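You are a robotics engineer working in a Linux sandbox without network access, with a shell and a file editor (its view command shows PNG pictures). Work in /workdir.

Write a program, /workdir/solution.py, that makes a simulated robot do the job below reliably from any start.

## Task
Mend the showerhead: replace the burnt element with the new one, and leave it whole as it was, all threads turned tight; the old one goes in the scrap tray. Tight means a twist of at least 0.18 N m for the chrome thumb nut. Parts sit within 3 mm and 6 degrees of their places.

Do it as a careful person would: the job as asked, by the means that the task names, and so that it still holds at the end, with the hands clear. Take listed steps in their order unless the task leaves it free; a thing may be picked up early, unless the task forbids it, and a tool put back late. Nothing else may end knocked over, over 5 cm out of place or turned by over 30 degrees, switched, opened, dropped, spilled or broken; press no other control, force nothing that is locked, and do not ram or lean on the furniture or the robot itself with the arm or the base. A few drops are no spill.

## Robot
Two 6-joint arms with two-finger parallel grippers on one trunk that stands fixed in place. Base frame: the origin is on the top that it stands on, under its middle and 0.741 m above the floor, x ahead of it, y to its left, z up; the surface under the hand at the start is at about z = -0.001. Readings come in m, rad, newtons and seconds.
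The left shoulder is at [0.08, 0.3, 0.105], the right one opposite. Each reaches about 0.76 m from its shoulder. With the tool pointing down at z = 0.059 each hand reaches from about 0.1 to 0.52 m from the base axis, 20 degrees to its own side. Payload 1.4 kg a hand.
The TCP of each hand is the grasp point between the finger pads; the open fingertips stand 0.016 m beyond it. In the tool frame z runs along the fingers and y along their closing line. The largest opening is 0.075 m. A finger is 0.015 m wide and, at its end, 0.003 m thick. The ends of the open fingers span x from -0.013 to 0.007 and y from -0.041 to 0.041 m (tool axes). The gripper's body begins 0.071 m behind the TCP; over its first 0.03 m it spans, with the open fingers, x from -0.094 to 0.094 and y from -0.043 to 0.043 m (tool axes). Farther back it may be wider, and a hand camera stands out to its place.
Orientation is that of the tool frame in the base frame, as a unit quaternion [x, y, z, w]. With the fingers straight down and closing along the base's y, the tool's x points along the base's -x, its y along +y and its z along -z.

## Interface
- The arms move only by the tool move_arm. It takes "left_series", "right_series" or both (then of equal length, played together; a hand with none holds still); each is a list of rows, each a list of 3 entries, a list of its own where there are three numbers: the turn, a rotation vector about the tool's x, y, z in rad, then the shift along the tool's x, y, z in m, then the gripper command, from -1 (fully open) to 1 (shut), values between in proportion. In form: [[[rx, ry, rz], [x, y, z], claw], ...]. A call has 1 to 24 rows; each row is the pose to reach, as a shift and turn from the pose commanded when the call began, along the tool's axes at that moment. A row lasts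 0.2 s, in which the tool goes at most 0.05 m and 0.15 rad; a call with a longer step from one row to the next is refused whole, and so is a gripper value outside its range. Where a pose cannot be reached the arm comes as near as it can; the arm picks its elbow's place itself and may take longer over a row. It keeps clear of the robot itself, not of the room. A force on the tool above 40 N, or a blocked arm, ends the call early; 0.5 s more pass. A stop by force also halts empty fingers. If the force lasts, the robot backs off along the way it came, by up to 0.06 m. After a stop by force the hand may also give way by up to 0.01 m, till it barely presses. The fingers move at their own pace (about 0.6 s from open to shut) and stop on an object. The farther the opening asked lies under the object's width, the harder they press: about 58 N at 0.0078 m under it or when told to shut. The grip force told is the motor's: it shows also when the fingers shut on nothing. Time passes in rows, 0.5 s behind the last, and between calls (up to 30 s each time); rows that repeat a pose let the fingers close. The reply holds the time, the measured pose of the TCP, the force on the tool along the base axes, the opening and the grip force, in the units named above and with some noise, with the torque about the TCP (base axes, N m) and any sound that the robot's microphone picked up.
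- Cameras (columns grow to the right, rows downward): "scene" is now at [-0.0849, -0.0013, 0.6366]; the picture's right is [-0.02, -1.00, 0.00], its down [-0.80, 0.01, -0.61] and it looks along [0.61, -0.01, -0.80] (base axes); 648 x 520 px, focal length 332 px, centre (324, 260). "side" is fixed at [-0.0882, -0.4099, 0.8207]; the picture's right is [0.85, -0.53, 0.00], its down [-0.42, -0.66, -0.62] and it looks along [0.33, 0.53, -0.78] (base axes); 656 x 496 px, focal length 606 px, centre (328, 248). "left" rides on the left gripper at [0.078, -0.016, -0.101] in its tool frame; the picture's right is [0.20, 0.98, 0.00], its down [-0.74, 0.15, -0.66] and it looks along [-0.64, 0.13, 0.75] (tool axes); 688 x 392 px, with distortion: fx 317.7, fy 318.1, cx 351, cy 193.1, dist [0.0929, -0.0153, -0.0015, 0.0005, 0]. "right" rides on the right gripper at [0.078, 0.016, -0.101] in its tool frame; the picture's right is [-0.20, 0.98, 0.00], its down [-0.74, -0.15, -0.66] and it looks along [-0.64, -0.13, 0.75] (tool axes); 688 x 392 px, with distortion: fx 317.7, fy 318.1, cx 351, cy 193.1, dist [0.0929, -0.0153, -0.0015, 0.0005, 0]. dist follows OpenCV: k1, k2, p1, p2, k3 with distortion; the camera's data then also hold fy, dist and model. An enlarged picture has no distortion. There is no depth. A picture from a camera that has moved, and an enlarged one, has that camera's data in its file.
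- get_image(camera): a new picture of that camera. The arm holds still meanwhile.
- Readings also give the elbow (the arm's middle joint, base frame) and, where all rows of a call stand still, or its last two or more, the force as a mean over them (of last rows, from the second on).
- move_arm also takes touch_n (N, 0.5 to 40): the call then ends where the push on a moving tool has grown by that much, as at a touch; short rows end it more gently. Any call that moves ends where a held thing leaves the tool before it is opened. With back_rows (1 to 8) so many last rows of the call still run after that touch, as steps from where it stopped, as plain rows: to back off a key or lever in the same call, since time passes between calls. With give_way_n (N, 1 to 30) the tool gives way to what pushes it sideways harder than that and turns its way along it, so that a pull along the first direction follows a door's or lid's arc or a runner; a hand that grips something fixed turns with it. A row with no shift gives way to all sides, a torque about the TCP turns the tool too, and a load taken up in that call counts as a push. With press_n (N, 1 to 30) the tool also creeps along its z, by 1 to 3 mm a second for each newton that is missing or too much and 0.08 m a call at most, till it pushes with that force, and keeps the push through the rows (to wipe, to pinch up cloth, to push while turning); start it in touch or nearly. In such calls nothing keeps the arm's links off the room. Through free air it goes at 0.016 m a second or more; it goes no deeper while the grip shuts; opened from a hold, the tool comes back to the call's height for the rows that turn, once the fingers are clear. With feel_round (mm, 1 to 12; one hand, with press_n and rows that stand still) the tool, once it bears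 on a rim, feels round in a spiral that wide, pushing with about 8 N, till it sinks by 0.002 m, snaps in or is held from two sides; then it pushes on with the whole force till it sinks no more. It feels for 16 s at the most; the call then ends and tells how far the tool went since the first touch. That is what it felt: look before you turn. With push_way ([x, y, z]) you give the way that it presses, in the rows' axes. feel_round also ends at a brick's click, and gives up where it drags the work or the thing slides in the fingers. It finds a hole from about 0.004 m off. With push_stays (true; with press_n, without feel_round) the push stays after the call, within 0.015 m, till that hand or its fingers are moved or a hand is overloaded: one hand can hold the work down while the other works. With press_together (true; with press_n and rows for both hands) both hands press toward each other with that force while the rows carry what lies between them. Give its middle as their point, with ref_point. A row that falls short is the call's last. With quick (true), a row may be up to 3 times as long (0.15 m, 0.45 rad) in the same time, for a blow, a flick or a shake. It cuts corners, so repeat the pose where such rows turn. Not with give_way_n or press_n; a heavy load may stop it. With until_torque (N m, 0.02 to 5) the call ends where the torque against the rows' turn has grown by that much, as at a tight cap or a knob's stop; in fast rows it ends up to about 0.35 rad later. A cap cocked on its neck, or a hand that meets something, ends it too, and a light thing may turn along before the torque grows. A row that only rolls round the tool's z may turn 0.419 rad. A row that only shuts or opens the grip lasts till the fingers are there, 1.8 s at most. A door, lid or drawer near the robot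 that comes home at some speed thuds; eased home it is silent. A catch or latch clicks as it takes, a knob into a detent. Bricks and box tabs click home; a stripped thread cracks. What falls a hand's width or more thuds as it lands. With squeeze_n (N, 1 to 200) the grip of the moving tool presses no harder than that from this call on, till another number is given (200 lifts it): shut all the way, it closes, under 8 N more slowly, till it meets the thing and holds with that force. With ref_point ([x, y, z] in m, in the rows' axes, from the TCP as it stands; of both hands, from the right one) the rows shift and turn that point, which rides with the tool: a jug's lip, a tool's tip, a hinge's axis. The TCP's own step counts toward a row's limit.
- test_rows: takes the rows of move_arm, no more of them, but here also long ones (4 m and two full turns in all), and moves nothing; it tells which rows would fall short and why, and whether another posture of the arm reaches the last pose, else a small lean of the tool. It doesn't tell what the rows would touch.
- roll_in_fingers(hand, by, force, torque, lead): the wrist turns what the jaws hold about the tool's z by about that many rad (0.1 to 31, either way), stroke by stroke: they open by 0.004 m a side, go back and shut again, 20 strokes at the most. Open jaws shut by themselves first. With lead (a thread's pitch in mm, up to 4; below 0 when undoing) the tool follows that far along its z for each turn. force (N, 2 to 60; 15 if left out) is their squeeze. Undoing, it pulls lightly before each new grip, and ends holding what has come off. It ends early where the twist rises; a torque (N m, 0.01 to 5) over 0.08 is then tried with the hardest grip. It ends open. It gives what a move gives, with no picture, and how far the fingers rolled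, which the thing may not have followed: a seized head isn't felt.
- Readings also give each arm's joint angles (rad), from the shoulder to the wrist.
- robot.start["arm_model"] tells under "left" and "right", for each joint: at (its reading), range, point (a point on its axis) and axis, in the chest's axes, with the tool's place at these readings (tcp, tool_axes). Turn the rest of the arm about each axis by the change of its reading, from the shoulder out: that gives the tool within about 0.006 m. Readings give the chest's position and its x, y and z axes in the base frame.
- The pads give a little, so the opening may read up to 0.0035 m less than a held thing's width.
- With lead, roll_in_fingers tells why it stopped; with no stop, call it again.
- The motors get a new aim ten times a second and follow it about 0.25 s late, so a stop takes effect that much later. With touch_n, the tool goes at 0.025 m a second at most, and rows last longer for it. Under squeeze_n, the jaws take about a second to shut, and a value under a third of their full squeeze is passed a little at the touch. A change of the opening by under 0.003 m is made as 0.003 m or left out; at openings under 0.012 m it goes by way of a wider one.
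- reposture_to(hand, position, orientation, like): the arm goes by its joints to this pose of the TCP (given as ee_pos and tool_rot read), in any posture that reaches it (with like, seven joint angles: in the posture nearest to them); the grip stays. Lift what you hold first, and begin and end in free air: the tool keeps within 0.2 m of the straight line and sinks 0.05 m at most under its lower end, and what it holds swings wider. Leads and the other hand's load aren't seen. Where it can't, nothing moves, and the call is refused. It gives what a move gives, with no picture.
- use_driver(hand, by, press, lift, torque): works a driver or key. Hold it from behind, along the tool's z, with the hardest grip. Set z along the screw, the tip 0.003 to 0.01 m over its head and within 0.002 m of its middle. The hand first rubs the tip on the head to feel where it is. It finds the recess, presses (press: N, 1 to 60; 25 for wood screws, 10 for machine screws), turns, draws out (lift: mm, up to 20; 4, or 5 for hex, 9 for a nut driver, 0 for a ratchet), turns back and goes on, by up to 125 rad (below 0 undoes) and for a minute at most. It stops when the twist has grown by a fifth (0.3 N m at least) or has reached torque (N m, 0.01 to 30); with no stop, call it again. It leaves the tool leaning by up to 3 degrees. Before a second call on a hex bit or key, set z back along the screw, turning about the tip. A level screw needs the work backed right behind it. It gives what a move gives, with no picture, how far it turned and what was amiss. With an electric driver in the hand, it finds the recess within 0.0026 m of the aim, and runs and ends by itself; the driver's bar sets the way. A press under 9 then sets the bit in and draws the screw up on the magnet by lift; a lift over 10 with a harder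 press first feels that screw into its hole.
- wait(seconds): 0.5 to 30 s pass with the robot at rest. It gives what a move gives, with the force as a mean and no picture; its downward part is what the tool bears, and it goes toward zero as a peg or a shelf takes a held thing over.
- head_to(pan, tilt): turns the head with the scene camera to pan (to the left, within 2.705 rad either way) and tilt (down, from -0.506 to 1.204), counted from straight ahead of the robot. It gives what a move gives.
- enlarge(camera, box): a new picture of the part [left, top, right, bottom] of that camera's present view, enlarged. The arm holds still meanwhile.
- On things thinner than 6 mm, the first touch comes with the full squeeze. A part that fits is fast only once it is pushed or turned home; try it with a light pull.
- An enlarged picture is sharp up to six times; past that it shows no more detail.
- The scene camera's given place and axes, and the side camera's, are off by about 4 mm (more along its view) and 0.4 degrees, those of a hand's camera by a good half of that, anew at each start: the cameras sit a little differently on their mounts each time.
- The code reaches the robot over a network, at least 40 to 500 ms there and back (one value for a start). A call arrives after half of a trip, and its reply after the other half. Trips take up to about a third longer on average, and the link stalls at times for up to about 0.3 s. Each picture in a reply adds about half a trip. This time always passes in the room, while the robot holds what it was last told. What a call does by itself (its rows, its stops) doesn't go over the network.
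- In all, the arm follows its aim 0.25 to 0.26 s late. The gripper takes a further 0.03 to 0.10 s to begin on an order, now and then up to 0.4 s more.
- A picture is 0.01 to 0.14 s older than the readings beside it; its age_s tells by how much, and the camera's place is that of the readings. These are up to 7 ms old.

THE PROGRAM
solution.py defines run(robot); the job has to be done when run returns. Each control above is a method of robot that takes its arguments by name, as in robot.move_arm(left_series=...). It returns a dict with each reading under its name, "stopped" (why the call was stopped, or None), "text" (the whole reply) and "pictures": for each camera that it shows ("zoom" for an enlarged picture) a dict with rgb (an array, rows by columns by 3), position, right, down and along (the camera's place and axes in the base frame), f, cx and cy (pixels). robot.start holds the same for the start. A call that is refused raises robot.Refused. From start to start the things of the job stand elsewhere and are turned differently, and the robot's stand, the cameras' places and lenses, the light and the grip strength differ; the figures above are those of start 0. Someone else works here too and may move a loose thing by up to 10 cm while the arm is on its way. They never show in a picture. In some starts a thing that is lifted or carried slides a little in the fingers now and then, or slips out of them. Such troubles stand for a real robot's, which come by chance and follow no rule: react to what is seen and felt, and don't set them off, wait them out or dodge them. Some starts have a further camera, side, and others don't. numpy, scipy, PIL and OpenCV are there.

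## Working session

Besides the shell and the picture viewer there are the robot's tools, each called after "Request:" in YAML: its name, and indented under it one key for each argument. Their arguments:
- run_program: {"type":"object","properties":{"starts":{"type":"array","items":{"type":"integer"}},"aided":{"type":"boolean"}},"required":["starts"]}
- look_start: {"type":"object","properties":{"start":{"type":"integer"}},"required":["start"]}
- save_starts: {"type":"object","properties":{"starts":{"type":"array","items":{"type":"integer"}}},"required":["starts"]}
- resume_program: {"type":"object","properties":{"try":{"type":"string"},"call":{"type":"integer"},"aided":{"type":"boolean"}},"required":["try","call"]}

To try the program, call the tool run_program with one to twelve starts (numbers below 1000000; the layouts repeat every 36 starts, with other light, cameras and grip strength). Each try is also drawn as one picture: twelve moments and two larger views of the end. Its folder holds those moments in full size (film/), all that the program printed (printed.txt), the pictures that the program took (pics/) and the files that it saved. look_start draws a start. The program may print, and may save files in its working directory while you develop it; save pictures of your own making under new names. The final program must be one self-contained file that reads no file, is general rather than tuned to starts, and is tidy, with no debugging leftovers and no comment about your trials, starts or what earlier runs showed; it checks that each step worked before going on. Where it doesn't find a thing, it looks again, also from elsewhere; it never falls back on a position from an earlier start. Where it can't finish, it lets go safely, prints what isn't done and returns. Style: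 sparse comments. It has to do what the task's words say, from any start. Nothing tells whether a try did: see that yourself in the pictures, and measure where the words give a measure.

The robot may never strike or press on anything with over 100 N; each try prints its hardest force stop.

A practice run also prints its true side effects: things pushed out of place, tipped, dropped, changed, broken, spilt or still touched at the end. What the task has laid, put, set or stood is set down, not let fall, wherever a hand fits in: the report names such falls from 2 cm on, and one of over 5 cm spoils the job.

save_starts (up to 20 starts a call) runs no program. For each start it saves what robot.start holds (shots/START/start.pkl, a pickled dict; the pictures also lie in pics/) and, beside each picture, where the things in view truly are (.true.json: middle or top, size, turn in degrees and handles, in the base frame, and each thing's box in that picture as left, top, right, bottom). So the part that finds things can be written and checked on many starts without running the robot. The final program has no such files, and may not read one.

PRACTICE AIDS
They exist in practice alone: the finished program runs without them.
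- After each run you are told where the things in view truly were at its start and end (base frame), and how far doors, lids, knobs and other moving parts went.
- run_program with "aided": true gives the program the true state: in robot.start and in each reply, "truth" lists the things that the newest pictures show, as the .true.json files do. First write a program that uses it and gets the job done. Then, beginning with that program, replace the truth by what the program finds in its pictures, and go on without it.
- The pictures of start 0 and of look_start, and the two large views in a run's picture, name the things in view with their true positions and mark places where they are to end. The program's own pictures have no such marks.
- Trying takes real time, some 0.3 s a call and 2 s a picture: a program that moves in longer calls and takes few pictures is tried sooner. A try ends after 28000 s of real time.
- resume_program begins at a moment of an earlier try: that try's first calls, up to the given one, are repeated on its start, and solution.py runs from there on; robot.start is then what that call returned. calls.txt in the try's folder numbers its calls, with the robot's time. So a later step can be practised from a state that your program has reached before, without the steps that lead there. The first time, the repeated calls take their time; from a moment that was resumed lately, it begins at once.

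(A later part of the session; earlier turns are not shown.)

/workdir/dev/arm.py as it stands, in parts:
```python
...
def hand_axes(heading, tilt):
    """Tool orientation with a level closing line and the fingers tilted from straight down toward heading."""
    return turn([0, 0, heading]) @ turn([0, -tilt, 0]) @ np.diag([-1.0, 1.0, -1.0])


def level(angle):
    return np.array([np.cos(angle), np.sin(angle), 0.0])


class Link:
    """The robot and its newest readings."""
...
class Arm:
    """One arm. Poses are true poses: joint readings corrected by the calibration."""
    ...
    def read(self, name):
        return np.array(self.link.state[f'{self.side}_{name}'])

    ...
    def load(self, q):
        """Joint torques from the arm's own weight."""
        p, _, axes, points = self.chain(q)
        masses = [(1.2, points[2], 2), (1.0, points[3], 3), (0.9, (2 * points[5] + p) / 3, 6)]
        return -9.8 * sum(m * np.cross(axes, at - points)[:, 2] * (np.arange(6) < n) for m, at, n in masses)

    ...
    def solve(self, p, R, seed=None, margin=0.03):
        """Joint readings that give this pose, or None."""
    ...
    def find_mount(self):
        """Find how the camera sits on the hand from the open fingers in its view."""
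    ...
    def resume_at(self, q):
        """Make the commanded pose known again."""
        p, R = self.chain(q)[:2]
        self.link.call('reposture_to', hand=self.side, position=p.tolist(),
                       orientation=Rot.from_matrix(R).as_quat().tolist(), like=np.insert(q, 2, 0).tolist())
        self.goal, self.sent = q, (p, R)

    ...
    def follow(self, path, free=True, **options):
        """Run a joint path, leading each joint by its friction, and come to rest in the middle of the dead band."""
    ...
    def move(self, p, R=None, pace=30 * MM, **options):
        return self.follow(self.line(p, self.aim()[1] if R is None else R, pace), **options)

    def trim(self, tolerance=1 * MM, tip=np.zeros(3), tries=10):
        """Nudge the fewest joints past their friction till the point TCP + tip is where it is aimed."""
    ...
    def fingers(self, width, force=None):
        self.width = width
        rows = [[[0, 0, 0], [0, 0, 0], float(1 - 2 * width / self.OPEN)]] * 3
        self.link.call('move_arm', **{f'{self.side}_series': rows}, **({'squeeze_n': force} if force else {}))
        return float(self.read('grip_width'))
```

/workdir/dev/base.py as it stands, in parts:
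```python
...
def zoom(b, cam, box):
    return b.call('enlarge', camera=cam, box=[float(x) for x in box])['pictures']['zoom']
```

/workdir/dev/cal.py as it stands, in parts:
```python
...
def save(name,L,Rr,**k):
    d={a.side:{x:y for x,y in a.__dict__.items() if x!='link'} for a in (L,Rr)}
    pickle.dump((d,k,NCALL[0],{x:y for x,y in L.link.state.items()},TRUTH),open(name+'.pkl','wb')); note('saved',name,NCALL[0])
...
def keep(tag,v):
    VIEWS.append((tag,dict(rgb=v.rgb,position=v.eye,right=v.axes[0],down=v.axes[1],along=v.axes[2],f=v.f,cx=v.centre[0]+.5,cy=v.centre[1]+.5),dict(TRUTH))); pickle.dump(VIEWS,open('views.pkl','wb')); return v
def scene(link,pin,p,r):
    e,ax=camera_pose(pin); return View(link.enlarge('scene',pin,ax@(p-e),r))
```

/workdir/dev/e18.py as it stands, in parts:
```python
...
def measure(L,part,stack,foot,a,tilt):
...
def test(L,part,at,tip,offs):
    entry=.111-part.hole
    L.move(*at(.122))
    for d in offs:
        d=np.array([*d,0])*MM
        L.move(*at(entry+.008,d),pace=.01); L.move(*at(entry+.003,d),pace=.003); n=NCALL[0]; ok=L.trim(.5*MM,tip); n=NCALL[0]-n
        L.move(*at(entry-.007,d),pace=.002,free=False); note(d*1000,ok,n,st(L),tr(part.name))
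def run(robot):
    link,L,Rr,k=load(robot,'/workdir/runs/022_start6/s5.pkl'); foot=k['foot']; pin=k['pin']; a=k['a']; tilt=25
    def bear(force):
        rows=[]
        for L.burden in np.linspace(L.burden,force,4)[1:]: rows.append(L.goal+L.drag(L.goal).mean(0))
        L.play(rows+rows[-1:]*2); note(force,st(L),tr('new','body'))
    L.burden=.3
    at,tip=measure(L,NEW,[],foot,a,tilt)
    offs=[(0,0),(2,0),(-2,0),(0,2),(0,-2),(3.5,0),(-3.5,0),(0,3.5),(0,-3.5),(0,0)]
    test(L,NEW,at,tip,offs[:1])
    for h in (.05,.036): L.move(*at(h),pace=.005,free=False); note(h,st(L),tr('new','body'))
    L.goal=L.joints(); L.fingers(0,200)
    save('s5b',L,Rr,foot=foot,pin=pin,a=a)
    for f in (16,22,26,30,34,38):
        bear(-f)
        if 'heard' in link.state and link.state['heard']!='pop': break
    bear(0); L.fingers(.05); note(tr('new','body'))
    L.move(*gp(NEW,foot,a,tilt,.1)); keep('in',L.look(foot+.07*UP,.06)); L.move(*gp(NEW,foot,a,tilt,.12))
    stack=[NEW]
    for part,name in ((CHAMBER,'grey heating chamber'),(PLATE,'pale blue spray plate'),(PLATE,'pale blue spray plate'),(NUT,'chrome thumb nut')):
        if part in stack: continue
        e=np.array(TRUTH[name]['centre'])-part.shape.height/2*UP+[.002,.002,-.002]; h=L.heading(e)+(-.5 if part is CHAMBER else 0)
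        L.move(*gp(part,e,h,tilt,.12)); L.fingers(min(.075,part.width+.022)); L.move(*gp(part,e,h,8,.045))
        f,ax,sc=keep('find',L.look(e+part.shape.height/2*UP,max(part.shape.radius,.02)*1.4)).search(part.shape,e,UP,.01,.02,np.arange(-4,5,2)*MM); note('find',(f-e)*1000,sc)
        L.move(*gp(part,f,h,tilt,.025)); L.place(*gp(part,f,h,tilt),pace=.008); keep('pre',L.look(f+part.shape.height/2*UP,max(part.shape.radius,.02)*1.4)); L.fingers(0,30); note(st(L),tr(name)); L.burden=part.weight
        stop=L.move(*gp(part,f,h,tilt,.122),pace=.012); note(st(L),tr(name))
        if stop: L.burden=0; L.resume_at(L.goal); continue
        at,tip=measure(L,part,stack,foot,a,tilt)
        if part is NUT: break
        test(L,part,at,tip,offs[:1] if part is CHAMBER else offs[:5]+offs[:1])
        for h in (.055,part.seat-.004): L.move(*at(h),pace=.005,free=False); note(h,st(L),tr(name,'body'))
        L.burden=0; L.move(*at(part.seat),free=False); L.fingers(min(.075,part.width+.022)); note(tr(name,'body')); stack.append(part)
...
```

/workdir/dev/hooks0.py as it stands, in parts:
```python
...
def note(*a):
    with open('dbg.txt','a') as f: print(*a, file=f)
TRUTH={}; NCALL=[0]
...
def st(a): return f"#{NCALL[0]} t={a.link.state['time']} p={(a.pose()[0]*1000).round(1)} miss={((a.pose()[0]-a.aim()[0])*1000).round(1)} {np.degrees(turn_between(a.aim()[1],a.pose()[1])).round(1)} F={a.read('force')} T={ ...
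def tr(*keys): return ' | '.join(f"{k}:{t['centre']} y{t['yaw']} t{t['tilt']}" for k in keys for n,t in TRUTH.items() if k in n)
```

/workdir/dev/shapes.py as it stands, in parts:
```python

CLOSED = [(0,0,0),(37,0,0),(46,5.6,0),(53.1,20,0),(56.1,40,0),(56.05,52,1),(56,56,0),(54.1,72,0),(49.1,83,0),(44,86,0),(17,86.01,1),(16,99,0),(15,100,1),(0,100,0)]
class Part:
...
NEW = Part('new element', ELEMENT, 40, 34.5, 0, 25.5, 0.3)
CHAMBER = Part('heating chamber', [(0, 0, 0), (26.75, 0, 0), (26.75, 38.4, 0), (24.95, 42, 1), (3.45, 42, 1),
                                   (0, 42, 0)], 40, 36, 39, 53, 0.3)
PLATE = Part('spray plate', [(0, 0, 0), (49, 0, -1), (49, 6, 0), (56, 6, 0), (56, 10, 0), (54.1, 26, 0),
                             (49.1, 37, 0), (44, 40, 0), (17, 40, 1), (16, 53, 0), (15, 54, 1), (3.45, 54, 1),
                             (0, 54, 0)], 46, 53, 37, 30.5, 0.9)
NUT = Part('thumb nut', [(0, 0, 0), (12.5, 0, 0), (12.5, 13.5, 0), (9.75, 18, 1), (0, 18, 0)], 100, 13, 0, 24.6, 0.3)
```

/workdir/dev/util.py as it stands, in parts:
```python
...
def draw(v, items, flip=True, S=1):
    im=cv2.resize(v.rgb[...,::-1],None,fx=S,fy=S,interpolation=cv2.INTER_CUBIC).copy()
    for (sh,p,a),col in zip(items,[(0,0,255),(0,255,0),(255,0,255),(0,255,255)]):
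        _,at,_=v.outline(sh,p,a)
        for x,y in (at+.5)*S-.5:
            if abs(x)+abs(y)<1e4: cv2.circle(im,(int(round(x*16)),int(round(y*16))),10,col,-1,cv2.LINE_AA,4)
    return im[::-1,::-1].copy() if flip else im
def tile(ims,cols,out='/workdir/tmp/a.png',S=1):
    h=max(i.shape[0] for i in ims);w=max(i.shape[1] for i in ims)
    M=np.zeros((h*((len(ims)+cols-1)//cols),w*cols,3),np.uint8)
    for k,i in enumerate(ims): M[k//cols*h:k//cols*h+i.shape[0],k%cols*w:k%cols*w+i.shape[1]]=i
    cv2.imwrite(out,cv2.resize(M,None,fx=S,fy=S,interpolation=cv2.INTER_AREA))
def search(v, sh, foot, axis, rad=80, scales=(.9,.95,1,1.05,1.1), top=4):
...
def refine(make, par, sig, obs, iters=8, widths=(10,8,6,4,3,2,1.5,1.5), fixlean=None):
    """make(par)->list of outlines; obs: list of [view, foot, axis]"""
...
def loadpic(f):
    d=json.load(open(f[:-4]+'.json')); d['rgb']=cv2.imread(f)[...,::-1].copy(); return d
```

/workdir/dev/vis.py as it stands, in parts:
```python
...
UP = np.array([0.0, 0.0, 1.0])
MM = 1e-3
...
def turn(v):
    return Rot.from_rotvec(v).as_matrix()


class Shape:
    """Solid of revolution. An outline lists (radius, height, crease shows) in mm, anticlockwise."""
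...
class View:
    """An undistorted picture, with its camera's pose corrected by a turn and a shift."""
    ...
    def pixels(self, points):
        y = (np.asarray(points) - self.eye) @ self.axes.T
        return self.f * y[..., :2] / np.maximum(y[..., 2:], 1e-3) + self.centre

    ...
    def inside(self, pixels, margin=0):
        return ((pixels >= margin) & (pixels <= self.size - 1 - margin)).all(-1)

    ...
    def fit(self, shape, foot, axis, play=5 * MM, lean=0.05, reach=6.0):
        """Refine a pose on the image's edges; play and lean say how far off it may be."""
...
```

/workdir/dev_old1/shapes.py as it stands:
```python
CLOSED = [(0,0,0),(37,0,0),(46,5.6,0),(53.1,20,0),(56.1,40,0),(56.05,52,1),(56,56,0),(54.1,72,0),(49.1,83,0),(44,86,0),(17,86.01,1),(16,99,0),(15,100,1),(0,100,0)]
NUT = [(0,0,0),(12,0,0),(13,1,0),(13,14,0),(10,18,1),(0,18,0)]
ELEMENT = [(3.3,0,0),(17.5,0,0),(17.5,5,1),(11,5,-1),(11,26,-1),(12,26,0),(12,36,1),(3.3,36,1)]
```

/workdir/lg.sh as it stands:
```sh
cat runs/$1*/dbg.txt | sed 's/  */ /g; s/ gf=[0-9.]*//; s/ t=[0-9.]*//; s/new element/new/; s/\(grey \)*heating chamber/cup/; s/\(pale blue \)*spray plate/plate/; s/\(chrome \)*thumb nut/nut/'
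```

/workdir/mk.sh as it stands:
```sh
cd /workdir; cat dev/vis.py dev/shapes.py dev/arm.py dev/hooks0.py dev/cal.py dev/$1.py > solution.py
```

View /workdir/tmp/a.png

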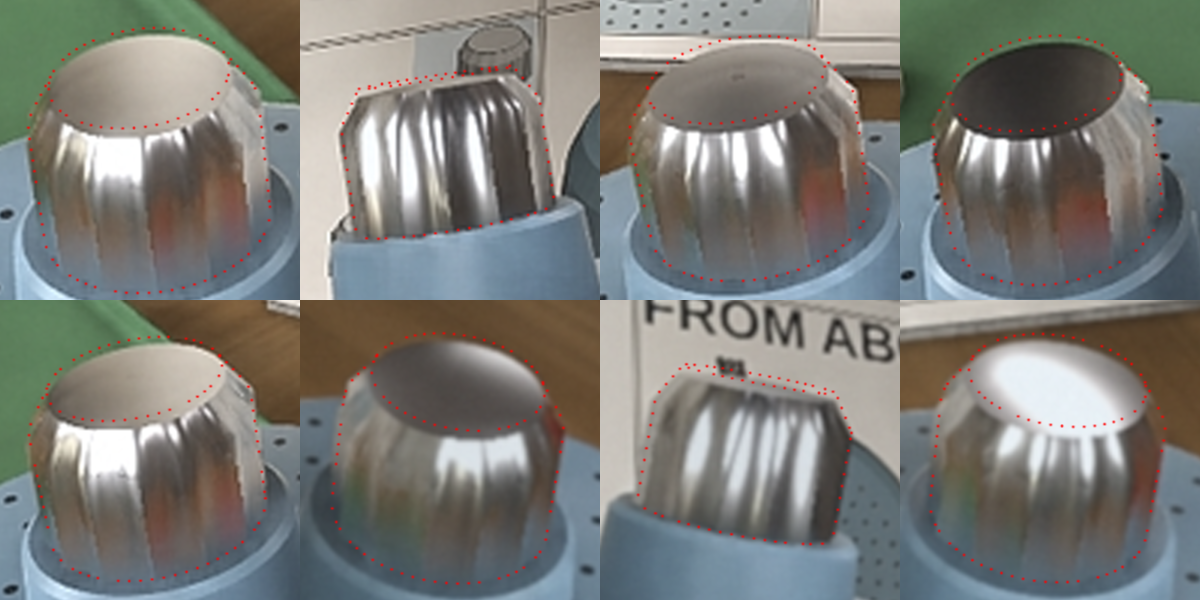

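```bash
cd /workdir && cat > tmp/r3.py <<'EOF'
exec(open('/workdir/dev/util.py').read())
np.set_printoptions(precision=2,suppress=True,linewidth=200)
H=Shape(CLOSED); ims=[]; obs=[]
for run in ('013_start6','012_start6'):
  for f in sorted(glob.glob(f'runs/{run}/pics/*zoom.png'))[:13]:
    v=View(loadpic(f)); foot=np.array([.278,.031,-.003])
    p,a,sc=v.search(H,foot,UP,.05,.08,np.arange(-2,3)*.0125)
    if sc<.4 or not v.inside(v.pixels(p+.118*a),20): continue
    obs.append([v,p,a,.2])
def nut(p):
    r0,r1,h1,r2,h=p[:5]
    return [(0,0,0),(r0,0,0),(r1,h1,0),(r2,h,1),(0,h+.5,-1)]
def mk(p):
    a,b,c,d,e,f=p[5:]
    return [CLOSED[:10]+[(a,b,1),(c,d,0),(e,f,1),(0,f,0)],[(r,h+100,c) for r,h,c in nut(p)]]
p,sd=refine(mk,[12.7,12.7,13,10,17, 17,86,16,99,15,100],[.5,.5,1,1,1,.3,.3,.3,.3,.3,.3],obs,widths=(3,3,2,2,1.5,1.5,1.5)); print(p,sd)
N=Shape(nut(p))
for v,q,a,_ in obs[:11]:
    r,b,s2=v.fit(N,q+.1*a,a,.004,.02,4); print((r-q-.1*a)*1000,np.degrees(b-a)[:2],round(s2,2))
    c=v.pixels(q+.109*a).astype(int); im=draw(v,[(Shape(*mk(p)),q,a)],False,2)
    ims.append(cv2.getRectSubPix(im,(300,300),tuple(map(float,c*2)))[::-1,::-1])
tile(ims[:8],4)
V=lambda r:pickle.load(open(f'runs/0{r}_start6/views.pkl','rb'))
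for x in V(13)+V(14)[:2]+V(23)[13:]+V(24)[13:]:
    v=View(x[1]); t=np.array(x[2]['chrome thumb nut']['centre'])-.009*UP
    f,a,sc=v.search(N,t,UP,.008,.02,np.arange(-6,7,3)*MM); print(x[0],(f-t)*1000,np.degrees(a[:2]),round(sc,2))
EOF
python tmp/r3.py
```

```text
[12.65 12.88 12.9   9.93 17.03 17.03 85.94 16.13 98.27 14.87 99.98] [0.05 0.04 0.12 0.03 0.03 0.03 0.05 0.05 0.17 0.03 0.04]
[0.01 0.04 0.  ] [ 0.09 -0.03] 0.56
[ 0.13  0.11 -0.15] [-0.09 -0.04] 0.66
[ 0.61  0.39 -0.5 ] [ 0.09 -0.04] 0.49
[-0.01 -0.06 -0.06] [0.1  0.32] 0.57
[ 0.49  0.53 -0.36] [-0.18 -0.16] 0.58
[ 0.79 -1.07 -0.75] [-0.1   0.34] 0.55
[ 0.28 -0.11 -0.17] [-0.09  0.26] 0.68
[-5.64  2.97  3.6 ] [-0.08  0.61] 0.47
[ 0.34 -0.62 -0.47] [-0.36 -0.15] 0.58
[ 0.2  -0.3  -0.15] [0.05 0.07] 0.54
[ 0.15  0.03 -0.08] [ 0.08 -0.22] 0.51
nut in hand [ 3.85  2.23 -0.98] [0.48 0.09] 0.47
nut down [ 0.64  2.22 -2.04] [-0.11 -0.2 ] 0.56
nut down2 [ 0.57  1.86 -1.65] [ 0.06 -0.6 ] 0.54
find [-0.23  0.33 -0.89] [ 0.52 -0.44] 0.56
pre [-0.11 -0.37 -2.38] [-0.13 -0.12] 0.51
body [ 2.86  1.97 -1.99] [0.29 0.75] 0.44
held [ 2.86  1.88 -2.05] [0.29 0.9 ] 0.43
find [ 0.5   0.63 -0.91] [ 0.43 -0.61] 0.52
pre [ 0.29  0.69 -2.2 ] [-0.15 -0.49] 0.54
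body [ 2.19  1.66 -1.19] [0.18 0.28] 0.43
held [ 2.15  1.7  -1.24] [0.02 0.19] 0.42
```

View /workdir/tmp/a.png

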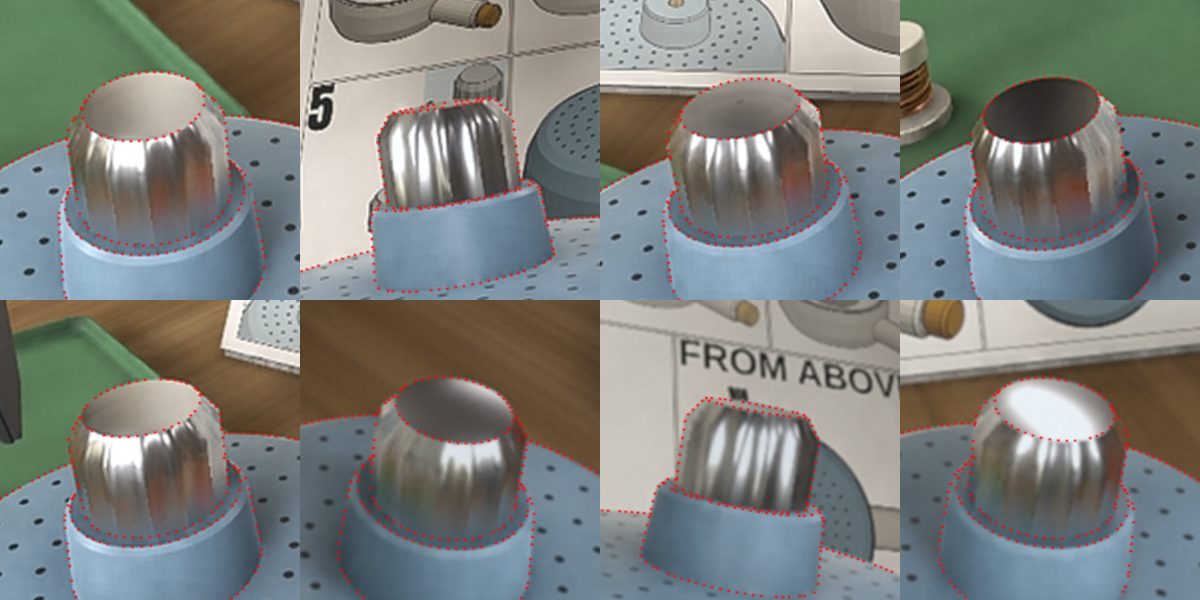

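```bash
cd /workdir && python - <<'EOF'
s=open('dev/shapes.py').read()
s=s.replace("[(0, 0, 0), (12.5, 0, 0), (12.5, 13.5, 0), (9.75, 18, 1), (0, 18, 0)]","[(0, 0, 0), (12.7, 0, 0), (12.85, 13, 0), (9.95, 17, 1), (0, 17.5, -1)]")
s=s.replace("(16, 53, 0), (15, 54, 1)","(16.1, 52.3, 0), (14.9, 54, 1)").replace("(16,99,0),(15,100,1)","(16.1,98.3,0),(14.9,100,1)")
open('dev/shapes.py','w').write(s)
s=open('dev/e18.py').read()
s=s[:s.index('def run')]+'''def run(robot):
    link,L,Rr,k=load(robot,'/workdir/runs/024_start6/s6.pkl'); foot=k['foot']; pin=k['pin']; a=k['a']; tilt=25
    at,tip=measure(L,NUT,[NEW,CHAMBER,PLATE],foot,a,tilt)
    offs=[(0,0),(1.5,0),(-1.5,0),(0,1.5),(0,-1.5),(3,0),(-3,0),(0,3),(0,-3),(0,0)]
    test(L,NUT,at,tip,offs)
    save('s7',L,Rr,foot=foot,pin=pin,a=a)
    p,R=at(.103); c=p+tip
    def about(h,dz=0): S=turn(h*UP); return c+S@(p-c)+dz*UP,S@R
    def swing(h0,h1,dz,free=False):
        path=[L.goal]
        for h in np.linspace(h0,h1,int(abs(h1-h0)/.11)+2)[1:]: path.append(L.solve(*about(h,dz),path[-1]))
        return L.follow(path,free)
    L.move(*about(0),free=False); note(st(L),tr('nut','body'))
    h0=np.radians(-55)+1-a; h1=h0-2
    h=0
    for k in range(24):
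        dz=-k*.0003+(0 if k<3 else .003)
        swing(h,h1,dz); note(k,st(L),tr('nut','body'))
        if k in (0,1,2,4): L.move(*about(h1,.008),free=False); note('  pull',st(L),tr('nut','body')); L.move(*about(h1,dz),free=False)
        if abs(L.read('torque')[2])>.22 and k>5: break
        L.move(*about(h1,-k*.0003+.003),free=False); L.fingers(.04); 
        if k<3: note('  open',tr('nut','body'))
        swing(h1,h0,-k*.0003+.003,True); L.trim(1*MM); L.fingers(0,30 if k<10 else 200); h=h0
'''
open('dev/e19.py','w').write(s)
EOF
./mk.sh e19
```

```text
(no output)
```

Request:
resume_program:
  try: "024_start6"
  call: 438
  aided: true

```text
start 6: the program ran to its end; ended at 1545 s after 209 calls; force stops 0; side effects: sh body is still touched; sh nut is still touched; picture: runs/025_start6/film.png
truly, at the start (base frame, m): shower head body middle [0.273, -0.012, 0.052], turned -106.0 degrees; pale blue spray plate middle [0.281, 0.015, 0.07], turned -106.0 degrees; new element middle [0.281, 0.213, 0.019], turned 70.0 degrees; chrome thumb nut middle [0.281, 0.015, 0.106], turned -106.0 degrees; scrap tray inside top [0.312, -0.269, 0.001], turned -58.0 degrees; scrap tray middle [0.312, -0.269, 0.003], turned -58.0 degrees; shower parts tray middle [0.302, 0.242, 0.003], turned -107.0 degrees; shower head leaflet middle [0.582, 0.006, 0.129], turned -86.0 degrees
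truly, at the end (base frame, m): shower head body middle [0.268, 0.008, 0.052], turned -112.0 degrees; grey heating chamber middle [0.279, 0.033, 0.058], turned -77.0 degrees; pale blue spray plate middle [0.279, 0.034, 0.07], turned -123.0 degrees; new element middle [0.279, 0.034, 0.055], turned 40.0 degrees; chrome thumb nut middle [0.279, 0.034, 0.106], turned -157.0 degrees; burnt element middle [0.299, -0.276, 0.019], turned -153.0 degrees; scrap tray inside top [0.312, -0.269, 0.001], turned -58.0 degrees; scrap tray middle [0.312, -0.269, 0.003], turned -58.0 degrees; shower parts tray middle [0.303, 0.242, 0.003], turned -107.0 degrees; shower head leaflet middle [0.582, 0.006, 0.129], turned -86.0 degrees
```

```bash
cd /workdir && ./lg.sh 025
```

```text
body [280.0333 34.2864 -5.0218] [0.0323 0.2548] 0.63 held [295.0519 90.4032 108.1107] [-0.2341 -0.1584 -5.2601] [-0.3043 -0.4551] 0.44 nut:[0.293, 0.089, 0.119] y-152.0 t1
[0. 0. 0.] True 2 #447 p=[277.8 37.2 126. ] miss=[-0.8 -0.3 2.4] [-0.4 0.2 -0.3] F=[0.2 1.3 3. ] T=[ 0.05 0.13 -0.02] w=0.0246 nut:[0.278, 0.033, 0.112] y-152.0 t0
[1.5 0. 0. ] True 2 #452 p=[281. 34.3 129.8] miss=[ 1. -3.2 6.3] [-1.2 -0.8 -0.2] F=[-0.2 0.6 0.1] T=[ 0.04 0.03 -0.04] w=0.0246 nut:[0.28, 0.031, 0.116] y-153.0 t9
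[-1.5 0. 0. ] True 8 #463 p=[279.4 35.7 128.7] miss=[ 2.4 -1.8 5.1] [-0.7 -0.9 0.3] F=[-0.5 -0.1 0.2] T=[-0.02 0.03 0.02] w=0.0246 nut:[0.278, 0.031, 0.115] y-153.0 t9
[0. 1.5 0. ] True 9 #475 p=[279.5 37.2 125.6] miss=[ 1. -1.8 2.1] [-0.3 -0.4 0. ] F=[ 0. 0.4 -0.5] T=[-0.01 -0.04 -0.01] w=0.0246 nut:[0.278, 0.032, 0.112] y-153.0 t0
[ 0. -1.5 0. ] True 5 #483 p=[278.4 37.1 125.3] miss=[-0.2 1.1 1.7] [-0. 0.1 -0. ] F=[-1.3 0.9 1.1] T=[ 0.05 0.02 -0.03] w=0.0246 nut:[0.277, 0.033, 0.112] y-153.0 t0
[3. 0. 0.] False 10 #496 p=[279.4 37.7 125.5] miss=[-2.2 0.2 1.9] [-0.4 0.3 -0.2] F=[-1.4 -0.4 1.8] T=[-0.03 -0.02 -0.01] w=0.0246 nut:[0.277, 0.033, 0.112] y-153.0 t0
[-3. 0. 0.] True 4 #503 p=[276.3 37.3 129.5] miss=[ 0.7 -0.1 6. ] [-0.5 -0.3 0.2] F=[ 0.5 -0.3 2.6] T=[0.05 0.05 0. ] w=0.0246 nut:[0.276, 0.033, 0.116] y-153.0 t1
[0. 3. 0.] True 3 #509 p=[277.7 39.4 125.6] miss=[-0.9 -1.1 2. ] [-0.7 0.1 -0.1] F=[-1.4 1.4 -2.1] T=[-0.01 0. 0.01] w=0.0246 nut:[0.275, 0.035, 0.112] y-153.0 t0
[ 0. -3. 0.] True 5 #517 p=[280.4 33.2 129.1] miss=[ 1.9 -1.3 5.6] [-0.6 -0.7 -0. ] F=[-0.4 1.6 1.6] T=[0.08 0.02 0.01] w=0.0246 nut:[0.279, 0.03, 0.116] y-153.0 t9
[0. 0. 0.] True 4 #524 p=[278.4 36.7 125.5] miss=[-0.1 -0.8 1.9] [-0.4 -0. 0. ] F=[0.7 1.6 0.4] T=[-0.02 0.03 0.03] w=0.0246 nut:[0.277, 0.033, 0.112] y-154.0 t1
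saved s7 524
#525 p=[278.8 37. 125.4] miss=[ 0.3 -0.5 2.8] [-0.4 -0. 0.1] F=[-0.4 1.1 0.3] T=[-0.03 -0.02 -0.01] w=0.0246 nut:[0.277, 0.033, 0.112] y-154.0 t1 | body:[0.266, 0.007, 0.052] y-111.0 t1
0 #526 p=[281. 36.4 125. ] miss=[-0.8 -1. 2.4] [-0.5 0.2 0.2] F=[-0.1 0.2 -2.5] T=[0.04 0.13 0.03] w=0.0246 nut:[0.277, 0.033, 0.112] y145.0 t0 | body:[0.266, 0.007, 0.052] y-111.0 t0
 pull #527 p=[280.3 36.9 126. ] miss=[-1.5 -0.5 -4.6] [-0.3 0.4 0.2] F=[-2.7 1. -5.8] T=[-0.04 0. 0.05] w=0.0246 nut:[0.276, 0.034, 0.112] y145.0 t0 | body:[0.266, 0.008, 0.053] y-111.0 t1
 open nut:[0.277, 0.033, 0.112] y145.0 t0 | body:[0.266, 0.007, 0.052] y-111.0 t0
1 #534 p=[281.2 36.9 123.8] miss=[-0.6 -0.5 1.6] [-0.3 0.1 0.3] F=[ 0.6 -0.7 0.3] T=[0.05 0.1 0.03] w=0.0248 nut:[0.277, 0.033, 0.111] y33.0 t0 | body:[0.267, 0.007, 0.052] y-111.0 t0
 pull #535 p=[280.8 37.5 124.7] miss=[-1. 0.1 -5.8] [-0.1 0.2 0.2] F=[-2.1 1.8 -6.4] T=[-0.08 -0.1 -0.01] w=0.0248 nut:[0.276, 0.034, 0.112] y33.0 t1 | body:[0.266, 0.008, 0.053] y-111.0 t0
 open nut:[0.276, 0.034, 0.111] y33.0 t0 | body:[0.266, 0.008, 0.052] y-111.0 t0
2 #541 p=[280.4 35.6 125.4] miss=[-1.4 -1.8 3.4] [-0.8 0.5 0.3] F=[ 1.8 -0.2 1.5] T=[0.02 0.1 0.04] w=0.0246 nut:[0.276, 0.033, 0.111] y-80.0 t0 | body:[0.266, 0.007, 0.052] y-111.0 t0
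 pull #542 p=[280.8 35.5 126. ] miss=[-1. -1.9 -4.5] [-0.5 0.7 0. ] F=[-1. 1.9 -5.6] T=[-0.08 0. -0.02] w=0.0246 nut:[0.277, 0.033, 0.111] y-80.0 t0 | body:[0.266, 0.008, 0.053] y-111.0 t0
 open nut:[0.277, 0.033, 0.111] y-80.0 t0 | body:[0.267, 0.007, 0.052] y-111.0 t0
3 #548 p=[280.6 35.6 125.1] miss=[-1.2 -1.8 0.4] [-0.3 0.4 0.1] F=[-0.3 -0.5 -0.2] T=[0.05 0.12 0.01] w=0.0248 nut:[0.277, 0.033, 0.111] y167.0 t0 | body:[0.267, 0.007, 0.052] y-111.0 t0
4 #553 p=[281.1 36.1 123.6] miss=[-0.7 -1.3 -0.8] [-0.2 0.4 0.3] F=[-0.5 -0.2 0.9] T=[0.02 0.02 0.04] w=0.0246 nut:[0.277, 0.033, 0.11] y54.0 t0 | body:[0.267, 0.007, 0.052] y-111.0 t0
 pull #554 p=[280.5 36.4 125. ] miss=[-1.3 -1. -5.6] [0.1 0.5 0.1] F=[-3.5 0.4 -3.9] T=[-0.02 -0.1 0.01] w=0.0246 nut:[0.277, 0.034, 0.111] y53.0 t1 | body:[0.267, 0.008, 0.053] y-111.0 t1
5 #563 p=[281.8 37.6 122.9] miss=[-0. 0.2 -1.1] [-0.1 -0. 0.3] F=[ 0.3 -0.4 0.6] T=[ 0.05 0.07 -0.05] w=0.0249 nut:[0.277, 0.033, 0.11] y-59.0 t0 | body:[0.267, 0.007, 0.052] y-111.0 t0
6 #568 p=[281.9 37.4 123.8] miss=[0.1 0. 0.1] [0.2 0.3 0.9] F=[ 0.3 0.2 -0.4] T=[-0.02 0.05 0.07] w=0.0246 nut:[0.277, 0.034, 0.11] y-172.0 t0 | body:[0.267, 0.008, 0.052] y-111.0 t0
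7 #579 p=[281.2 37.6 123.1] miss=[-0.6 0.2 -0.3] [-0.2 0.2 0.3] F=[-1.2 0.9 -0.2] T=[0.03 0.1 0.04] w=0.0249 nut:[0.277, 0.034, 0.109] y75.0 t0 | body:[0.267, 0.008, 0.052] y-111.0 t0
8 #588 p=[281.6 38.1 122. ] miss=[-0.2 0.7 -1.1] [0.5 0.1 0.6] F=[0.6 0.2 0. ] T=[0.03 0.11 0.03] w=0.0246 nut:[0.277, 0.034, 0.109] y-38.0 t0 | body:[0.267, 0.008, 0.052] y-111.0 t0
9 #593 p=[280.9 36.6 122.2] miss=[-0.9 -0.8 -0.6] [0.3 0.2 0.4] F=[ 0.4 -0.5 -0.3] T=[0.09 0.1 0.03] w=0.025 nut:[0.277, 0.034, 0.109] y-151.0 t0 | body:[0.267, 0.008, 0.052] y-111.0 t0
10 #598 p=[281.5 36.7 122.6] miss=[-0.3 -0.7 0.1] [-0. 0.1 0.5] F=[ 1.8 -0.7 -0.2] T=[0.04 0.14 0.02] w=0.0248 nut:[0.277, 0.034, 0.108] y96.0 t0 | body:[0.267, 0.008, 0.052] y-111.0 t0
11 #603 p=[281.8 37.8 121.4] miss=[-0. 0.4 -0.9] [ 0.3 -0. 0.8] F=[-1.3 -0.4 0.1] T=[0.09 0.13 0.07] w=0.0249 nut:[0.277, 0.034, 0.108] y-18.0 t0 | body:[0.267, 0.008, 0.052] y-111.0 t0
12 #610 p=[281.7 37.5 121.3] miss=[-0.1 0.1 -0.6] [0.1 0.4 0.4] F=[ 0.4 0. -0.8] T=[0.02 0.05 0.04] w=0.0245 nut:[0.277, 0.034, 0.108] y-131.0 t0 | body:[0.267, 0.008, 0.052] y-111.0 t0
13 #617 p=[282.2 38.2 120.5] miss=[ 0.5 0.8 -1.2] [-0. 0.4 0.5] F=[ 0. -0.5 0.8] T=[0.03 0.04 0. ] w=0.0249 nut:[0.278, 0.034, 0.107] y115.0 t0 | body:[0.267, 0.008, 0.052] y-111.0 t0
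14 #622 p=[281.4 37.5 121.1] miss=[-0.3 0.1 -0.2] [0. 0.3 1. ] F=[ 0.3 -0.6 -0.2] T=[0.05 0.24 0.05] w=0.0245 nut:[0.277, 0.034, 0.107] y2.0 t0 | body:[0.267, 0.008, 0.052] y-111.0 t0
15 #627 p=[282. 37.4 119.8] miss=[ 0.2 0. -1.2] [0.2 0.3 0.3] F=[ 1.2 -0.2 0.6] T=[0.06 0.09 0.02] w=0.0249 nut:[0.278, 0.034, 0.107] y-113.0 t0 | body:[0.267, 0.008, 0.052] y-111.0 t0
16 #632 p=[281.8 37.7 121.5] miss=[-0. 0.3 0.8] [0. 0.2 0.9] F=[ 1.1 0. -0.2] T=[0.12 0.19 0.02] w=0.0244 nut:[0.278, 0.034, 0.106] y134.0 t0 | body:[0.267, 0.008, 0.052] y-111.0 t0
17 #637 p=[282. 38.2 119.5] miss=[ 0.2 0.8 -0.9] [-0.4 -0. 0.8] F=[ 0.5 0.4 -0.1] T=[0.11 0.2 0.04] w=0.0248 nut:[0.278, 0.034, 0.106] y19.0 t0 | body:[0.267, 0.008, 0.052] y-111.0 t0
18 #642 p=[281.6 37.6 119.5] miss=[-0.2 0.2 -0.7] [-0.3 0.3 0.8] F=[-0.6 -0.2 -0.7] T=[0.13 0.14 0.07] w=0.0244 nut:[0.278, 0.034, 0.106] y-95.0 t0 | body:[0.267, 0.008, 0.052] y-111.0 t0
19 #647 p=[282.6 38.1 120.2] miss=[0.8 0.7 0.4] [-0.2 0.3 2.4] F=[-1.3 -0.5 -0.2] T=[0.06 0.05 0.25] w=0.0248 nut:[0.279, 0.034, 0.106] y-157.0 t0 | body:[0.268, 0.008, 0.052] y-112.0 t0
```

```bash
cd /workdir
cat > dev/e20.py <<'EOF'

def run(robot):
    link=Link(robot)
    for t in robot.start['truth']: TRUTH[t['name']]=t
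    L,Rr=Arm(link,'left'),Arm(link,'right'); pin=robot.start['pictures']['scene']
    for a,s in ((L,1),(Rr,-1)):
        a.resume_at(a.solve(a.base+[.3,0,.17],hand_axes(0,.4)))
        a.move(a.base+.27*level(s)+.18*UP,hand_axes(s,.5)); note(st(a))
        note('mount',a.find_mount(),a.mount*1000)
    keep('wide',scene(link,pin,np.array([.3,0,0]),1))
    c=np.array(TRUTH['chrome thumb nut']['centre'])-.06*UP
    keep('head',scene(link,pin,c,.125))
    for x in (.19,.33,.47):
        for y in (-.28,-.14,0,.14,.28,.42): keep((x,y),scene(link,pin,np.array([x,y,.02]),.11))
    for x in (.19,.33,.47):
        for y in (-.14,0,.14): keep((x,y,1),scene(link,pin,np.array([x,y,.05]),.16))
    L.fingers(0,200); Rr.fingers(0,200); note(L.read('gripper_force'),Rr.read('gripper_force'),link.state['head pan, tilt'],list(robot.start['pictures']))
    note(robot.test_rows(left_series=[[[0,0,0],[0,0,0.01],0],[[0,0,0],[.25,0,0],0]]))
EOF
./mk.sh e20
```

```text
(no output)
```

Request:
run_program:
  starts: [0,1,2,3,4,5,7,8,9,10,11,12]
  aided: true

```text
start 0: the program ran to its end; ended at 20 s after 38 calls; force stops 0; side effects: none; picture: runs/026_start0/film.png
truly, at the start (base frame, m): shower head body middle [0.362, 0.005, 0.055], turned -84.0 degrees; pale blue spray plate middle [0.359, 0.033, 0.072], turned -84.0 degrees; new element middle [0.283, 0.291, 0.021], turned -150.0 degrees; chrome thumb nut middle [0.359, 0.033, 0.108], turned -84.0 degrees; scrap tray inside top [0.274, -0.229, 0.003], turned -88.0 degrees; shower parts tray middle [0.307, 0.287, 0.006], turned -122.0 degrees; scrap tray middle [0.274, -0.229, 0.006], turned -88.0 degrees; shower head leaflet middle [0.569, 0.057, 0.132], turned -98.0 degrees
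truly, at the end (base frame, m): shower head body middle [0.362, 0.005, 0.055], turned -84.0 degrees; pale blue spray plate middle [0.359, 0.033, 0.072], turned -84.0 degrees; new element middle [0.283, 0.291, 0.021], turned -150.0 degrees; chrome thumb nut middle [0.359, 0.033, 0.108], turned -84.0 degrees; scrap tray inside top [0.274, -0.229, 0.003], turned -88.0 degrees; shower parts tray middle [0.307, 0.287, 0.006], turned -122.0 degrees; scrap tray middle [0.274, -0.229, 0.006], turned -88.0 degrees

start 1: the program ran to its end; ended at 19 s after 38 calls; force stops 0; side effects: none; picture: runs/026_start1/film.png
truly, at the start (base frame, m): shower head body middle [0.197, -0.061, 0.052], turned -123.0 degrees; pale blue spray plate middle [0.213, -0.037, 0.07], turned -123.0 degrees; new element middle [0.291, 0.117, 0.019], turned -90.0 degrees; chrome thumb nut middle [0.213, -0.037, 0.106], turned -123.0 degrees; scrap tray inside top [0.246, -0.276, 0.001], turned -108.0 degrees; scrap tray middle [0.246, -0.276, 0.003], turned -108.0 degrees; shower parts tray middle [0.272, 0.187, 0.003], turned -94.0 degrees; shower head leaflet middle [0.557, 0.03, 0.129], turned -82.0 degrees
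truly, at the end (base frame, m): shower head body middle [0.197, -0.061, 0.052], turned -123.0 degrees; pale blue spray plate middle [0.213, -0.037, 0.07], turned -123.0 degrees; new element middle [0.291, 0.117, 0.019], turned -90.0 degrees; chrome thumb nut middle [0.213, -0.037, 0.106], turned -123.0 degrees; scrap tray inside top [0.246, -0.276, 0.001], turned -108.0 degrees; scrap tray middle [0.246, -0.276, 0.003], turned -108.0 degrees; shower parts tray middle [0.272, 0.187, 0.003], turned -94.0 degrees

start 2: the program ran to its end; ended at 21 s after 38 calls; force stops 0; side effects: none; picture: runs/026_start2/film.png
truly, at the start (base frame, m): shower head body middle [0.286, -0.009, 0.053], turned -176.0 degrees; pale blue spray plate middle [0.314, -0.007, 0.071], turned -176.0 degrees; new element middle [0.266, 0.202, 0.02], turned -54.0 degrees; chrome thumb nut middle [0.314, -0.007, 0.107], turned -176.0 degrees; scrap tray inside top [0.251, -0.176, 0.002], turned -109.0 degrees; shower parts tray middle [0.331, 0.185, 0.004], turned -98.0 degrees; scrap tray middle [0.251, -0.176, 0.004], turned -109.0 degrees; shower head leaflet middle [0.558, -0.019, 0.13], turned -95.0 degrees
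truly, at the end (base frame, m): shower head body middle [0.286, -0.009, 0.053], turned -176.0 degrees; pale blue spray plate middle [0.314, -0.007, 0.071], turned -176.0 degrees; new element middle [0.266, 0.202, 0.02], turned -54.0 degrees; chrome thumb nut middle [0.314, -0.007, 0.107], turned -176.0 degrees; scrap tray inside top [0.251, -0.176, 0.002], turned -109.0 degrees; scrap tray middle [0.251, -0.176, 0.004], turned -109.0 degrees; shower parts tray middle [0.331, 0.185, 0.004], turned -98.0 degrees

start 3: the program ran to its end; ended at 34 s after 38 calls; force stops 0; side effects: none; picture: runs/026_start3/film.png
truly, at the start (base frame, m): shower head body middle [0.21, 0.023, 0.055], turned -69.0 degrees; pale blue spray plate middle [0.199, 0.049, 0.073], turned -69.0 degrees; new element middle [0.233, 0.213, 0.022], turned -177.0 degrees; chrome thumb nut middle [0.199, 0.049, 0.109], turned -69.0 degrees; scrap tray inside top [0.319, -0.184, 0.004], turned -72.0 degrees; shower parts tray middle [0.3, 0.245, 0.006], turned -85.0 degrees; scrap tray middle [0.319, -0.184, 0.006], turned -72.0 degrees; shower head leaflet middle [0.559, 0.066, 0.133], turned -85.0 degrees
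truly, at the end (base frame, m): shower head body middle [0.21, 0.023, 0.055], turned -69.0 degrees; pale blue spray plate middle [0.199, 0.049, 0.073], turned -69.0 degrees; new element middle [0.233, 0.213, 0.022], turned -177.0 degrees; chrome thumb nut middle [0.199, 0.049, 0.109], turned -69.0 degrees; scrap tray inside top [0.319, -0.184, 0.004], turned -72.0 degrees; shower parts tray middle [0.3, 0.245, 0.006], turned -85.0 degrees; scrap tray middle [0.319, -0.184, 0.006], turned -72.0 degrees

start 4: the program ran to its end; ended at 16 s after 38 calls; force stops 0; side effects: none; picture: runs/026_start4/film.png
truly, at the start (base frame, m): shower head body middle [0.322, -0.084, 0.049], turned -135.0 degrees; pale blue spray plate middle [0.342, -0.065, 0.067], turned -135.0 degrees; new element middle [0.237, 0.163, 0.016], turned 62.0 degrees; chrome thumb nut middle [0.342, -0.065, 0.103], turned -135.0 degrees; scrap tray inside top [0.274, -0.292, -0.002], turned -96.0 degrees; scrap tray middle [0.274, -0.292, 0.0], turned -96.0 degrees; shower parts tray middle [0.277, 0.16, 0.0], turned -97.0 degrees; shower head leaflet middle [0.571, -0.001, 0.126], turned -82.0 degrees
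truly, at the end (base frame, m): shower head body middle [0.322, -0.084, 0.049], turned -135.0 degrees; pale blue spray plate middle [0.342, -0.065, 0.067], turned -135.0 degrees; new element middle [0.237, 0.163, 0.016], turned 62.0 degrees; chrome thumb nut middle [0.342, -0.065, 0.103], turned -135.0 degrees; scrap tray inside top [0.274, -0.292, -0.002], turned -96.0 degrees; scrap tray middle [0.274, -0.292, 0.0], turned -96.0 degrees; shower parts tray middle [0.277, 0.16, 0.0], turned -97.0 degrees

start 5: the program ran to its end; ended at 26 s after 38 calls; force stops 0; side effects: none; picture: runs/026_start5/film.png
truly, at the start (base frame, m): shower head body middle [0.213, -0.086, 0.054], turned -87.0 degrees; pale blue spray plate middle [0.212, -0.058, 0.071], turned -87.0 degrees; new element middle [0.253, 0.13, 0.02], turned 15.0 degrees; chrome thumb nut middle [0.212, -0.058, 0.107], turned -87.0 degrees; scrap tray inside top [0.238, -0.319, 0.002], turned -82.0 degrees; scrap tray middle [0.238, -0.319, 0.005], turned -82.0 degrees; shower parts tray middle [0.276, 0.16, 0.005], turned -112.0 degrees; shower head leaflet middle [0.555, -0.073, 0.131], turned -87.0 degrees
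truly, at the end (base frame, m): shower head body middle [0.213, -0.086, 0.054], turned -87.0 degrees; pale blue spray plate middle [0.212, -0.058, 0.071], turned -87.0 degrees; new element middle [0.253, 0.13, 0.02], turned 15.0 degrees; chrome thumb nut middle [0.212, -0.058, 0.107], turned -87.0 degrees; scrap tray inside top [0.238, -0.319, 0.002], turned -82.0 degrees; scrap tray middle [0.238, -0.319, 0.005], turned -82.0 degrees; shower parts tray middle [0.276, 0.16, 0.005], turned -112.0 degrees

start 7: the program ran to its end; ended at 19 s after 38 calls; force stops 0; side effects: none; picture: runs/026_start7/film.png
truly, at the start (base frame, m): shower head body middle [0.362, -0.043, 0.048], turned -112.0 degrees; pale blue spray plate middle [0.372, -0.017, 0.066], turned -112.0 degrees; new element middle [0.251, 0.174, 0.015], turned 136.0 degrees; chrome thumb nut middle [0.372, -0.017, 0.101], turned -112.0 degrees; scrap tray inside top [0.233, -0.258, -0.003], turned -99.0 degrees; shower parts tray middle [0.285, 0.215, -0.001], turned -89.0 degrees; scrap tray middle [0.233, -0.258, -0.001], turned -99.0 degrees; shower head leaflet middle [0.575, 0.043, 0.125], turned -92.0 degrees
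truly, at the end (base frame, m): shower head body middle [0.362, -0.043, 0.048], turned -112.0 degrees; pale blue spray plate middle [0.372, -0.017, 0.066], turned -112.0 degrees; new element middle [0.251, 0.174, 0.015], turned 136.0 degrees; chrome thumb nut middle [0.372, -0.017, 0.101], turned -112.0 degrees; scrap tray inside top [0.233, -0.258, -0.003], turned -99.0 degrees; scrap tray middle [0.233, -0.258, -0.001], turned -99.0 degrees; shower parts tray middle [0.285, 0.215, -0.001], turned -89.0 degrees

start 8: the program ran to its end; ended at 29 s after 38 calls; force stops 0; side effects: none; picture: runs/026_start8/film.png
truly, at the start (base frame, m): shower head body middle [0.309, -0.024, 0.047], turned -39.0 degrees; pale blue spray plate middle [0.287, -0.006, 0.064], turned -39.0 degrees; new element middle [0.262, 0.218, 0.013], turned -125.0 degrees; chrome thumb nut middle [0.287, -0.006, 0.1], turned -39.0 degrees; scrap tray inside top [0.314, -0.246, -0.005], turned -107.0 degrees; scrap tray middle [0.314, -0.246, -0.002], turned -107.0 degrees; shower parts tray middle [0.271, 0.276, -0.002], turned -87.0 degrees; shower head leaflet middle [0.576, 0.118, 0.124], turned -81.0 degrees
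truly, at the end (base frame, m): shower head body middle [0.309, -0.024, 0.047], turned -39.0 degrees; pale blue spray plate middle [0.287, -0.006, 0.064], turned -39.0 degrees; new element middle [0.262, 0.218, 0.013], turned -125.0 degrees; chrome thumb nut middle [0.287, -0.006, 0.1], turned -39.0 degrees; scrap tray inside top [0.314, -0.246, -0.005], turned -107.0 degrees; shower parts tray middle [0.271, 0.276, -0.002], turned -87.0 degrees; scrap tray middle [0.314, -0.246, -0.002], turned -107.0 degrees

start 9: the program ran to its end; ended at 19 s after 38 calls; force stops 0; side effects: none; picture: runs/026_start9/film.png
truly, at the start (base frame, m): shower head body middle [0.245, -0.011, 0.05], turned -102.0 degrees; pale blue spray plate middle [0.251, 0.016, 0.067], turned -102.0 degrees; new element middle [0.239, 0.282, 0.016], turned 56.0 degrees; chrome thumb nut middle [0.251, 0.016, 0.103], turned -102.0 degrees; scrap tray inside top [0.238, -0.226, -0.002], turned -114.0 degrees; shower parts tray middle [0.302, 0.234, 0.001], turned -103.0 degrees; scrap tray middle [0.238, -0.226, 0.001], turned -114.0 degrees; shower head leaflet middle [0.575, 0.053, 0.127], turned -88.0 degrees
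truly, at the end (base frame, m): shower head body middle [0.245, -0.011, 0.05], turned -102.0 degrees; pale blue spray plate middle [0.251, 0.016, 0.067], turned -102.0 degrees; new element middle [0.239, 0.282, 0.016], turned 56.0 degrees; chrome thumb nut middle [0.251, 0.016, 0.103], turned -102.0 degrees; scrap tray inside top [0.238, -0.226, -0.002], turned -114.0 degrees; scrap tray middle [0.238, -0.226, 0.001], turned -114.0 degrees; shower parts tray middle [0.302, 0.234, 0.001], turned -103.0 degrees

start 10: the program ran to its end; ended at 27 s after 38 calls; force stops 0; side effects: none; picture: runs/026_start10/film.png
truly, at the start (base frame, m): shower head body middle [0.319, 0.07, 0.048], turned -120.0 degrees; pale blue spray plate middle [0.333, 0.095, 0.066], turned -120.0 degrees; new element middle [0.229, 0.32, 0.015], turned -166.0 degrees; chrome thumb nut middle [0.333, 0.095, 0.102], turned -120.0 degrees; scrap tray inside top [0.244, -0.21, -0.003], turned -95.0 degrees; shower parts tray middle [0.291, 0.297, -0.001], turned -92.0 degrees; scrap tray middle [0.244, -0.21, -0.001], turned -95.0 degrees; shower head leaflet middle [0.525, 0.078, 0.125], turned -92.0 degrees
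truly, at the end (base frame, m): shower head body middle [0.319, 0.07, 0.048], turned -120.0 degrees; pale blue spray plate middle [0.333, 0.095, 0.066], turned -120.0 degrees; new element middle [0.229, 0.32, 0.015], turned -166.0 degrees; chrome thumb nut middle [0.333, 0.095, 0.102], turned -120.0 degrees; scrap tray inside top [0.244, -0.21, -0.003], turned -95.0 degrees; shower parts tray middle [0.291, 0.297, -0.001], turned -92.0 degrees; scrap tray middle [0.244, -0.21, -0.001], turned -95.0 degrees

start 11: the program ran to its end; ended at 18 s after 38 calls; force stops 0; side effects: none; picture: runs/026_start11/film.png
truly, at the start (base frame, m): shower head body middle [0.31, -0.061, 0.05], turned -66.0 degrees; pale blue spray plate middle [0.298, -0.036, 0.067], turned -66.0 degrees; new element middle [0.252, 0.171, 0.016], turned 68.0 degrees; chrome thumb nut middle [0.298, -0.036, 0.103], turned -66.0 degrees; scrap tray inside top [0.313, -0.308, -0.002], turned -88.0 degrees; scrap tray middle [0.313, -0.308, 0.001], turned -88.0 degrees; shower parts tray middle [0.287, 0.205, 0.001], turned -83.0 degrees; shower head leaflet middle [0.56, -0.008, 0.127], turned -95.0 degrees
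truly, at the end (base frame, m): shower head body middle [0.31, -0.061, 0.05], turned -66.0 degrees; pale blue spray plate middle [0.298, -0.036, 0.067], turned -66.0 degrees; new element middle [0.252, 0.171, 0.016], turned 68.0 degrees; chrome thumb nut middle [0.298, -0.036, 0.103], turned -66.0 degrees; scrap tray inside top [0.313, -0.308, -0.002], turned -88.0 degrees; scrap tray middle [0.313, -0.308, 0.001], turned -88.0 degrees; shower parts tray middle [0.287, 0.205, 0.001], turned -83.0 degrees

start 12: the program ran to its end; ended at 17 s after 38 calls; force stops 0; side effects: none; picture: runs/026_start12/film.png
truly, at the start (base frame, m): shower head body middle [0.335, 0.043, 0.05], turned -82.0 degrees; pale blue spray plate middle [0.331, 0.071, 0.067], turned -82.0 degrees; new element middle [0.241, 0.265, 0.016], turned 89.0 degrees; chrome thumb nut middle [0.331, 0.071, 0.103], turned -82.0 degrees; scrap tray inside top [0.276, -0.207, -0.002], turned -97.0 degrees; shower parts tray middle [0.28, 0.27, 0.001], turned -93.0 degrees; scrap tray middle [0.276, -0.207, 0.001], turned -97.0 degrees; shower head leaflet middle [0.587, 0.156, 0.127], turned -90.0 degrees
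truly, at the end (base frame, m): shower head body middle [0.335, 0.043, 0.05], turned -82.0 degrees; pale blue spray plate middle [0.331, 0.071, 0.067], turned -82.0 degrees; new element middle [0.241, 0.265, 0.016], turned 89.0 degrees; chrome thumb nut middle [0.331, 0.071, 0.103], turned -82.0 degrees; scrap tray inside top [0.276, -0.207, -0.002], turned -97.0 degrees; shower parts tray middle [0.28, 0.27, 0.001], turned -93.0 degrees; scrap tray middle [0.276, -0.207, 0.001], turned -97.0 degrees
```

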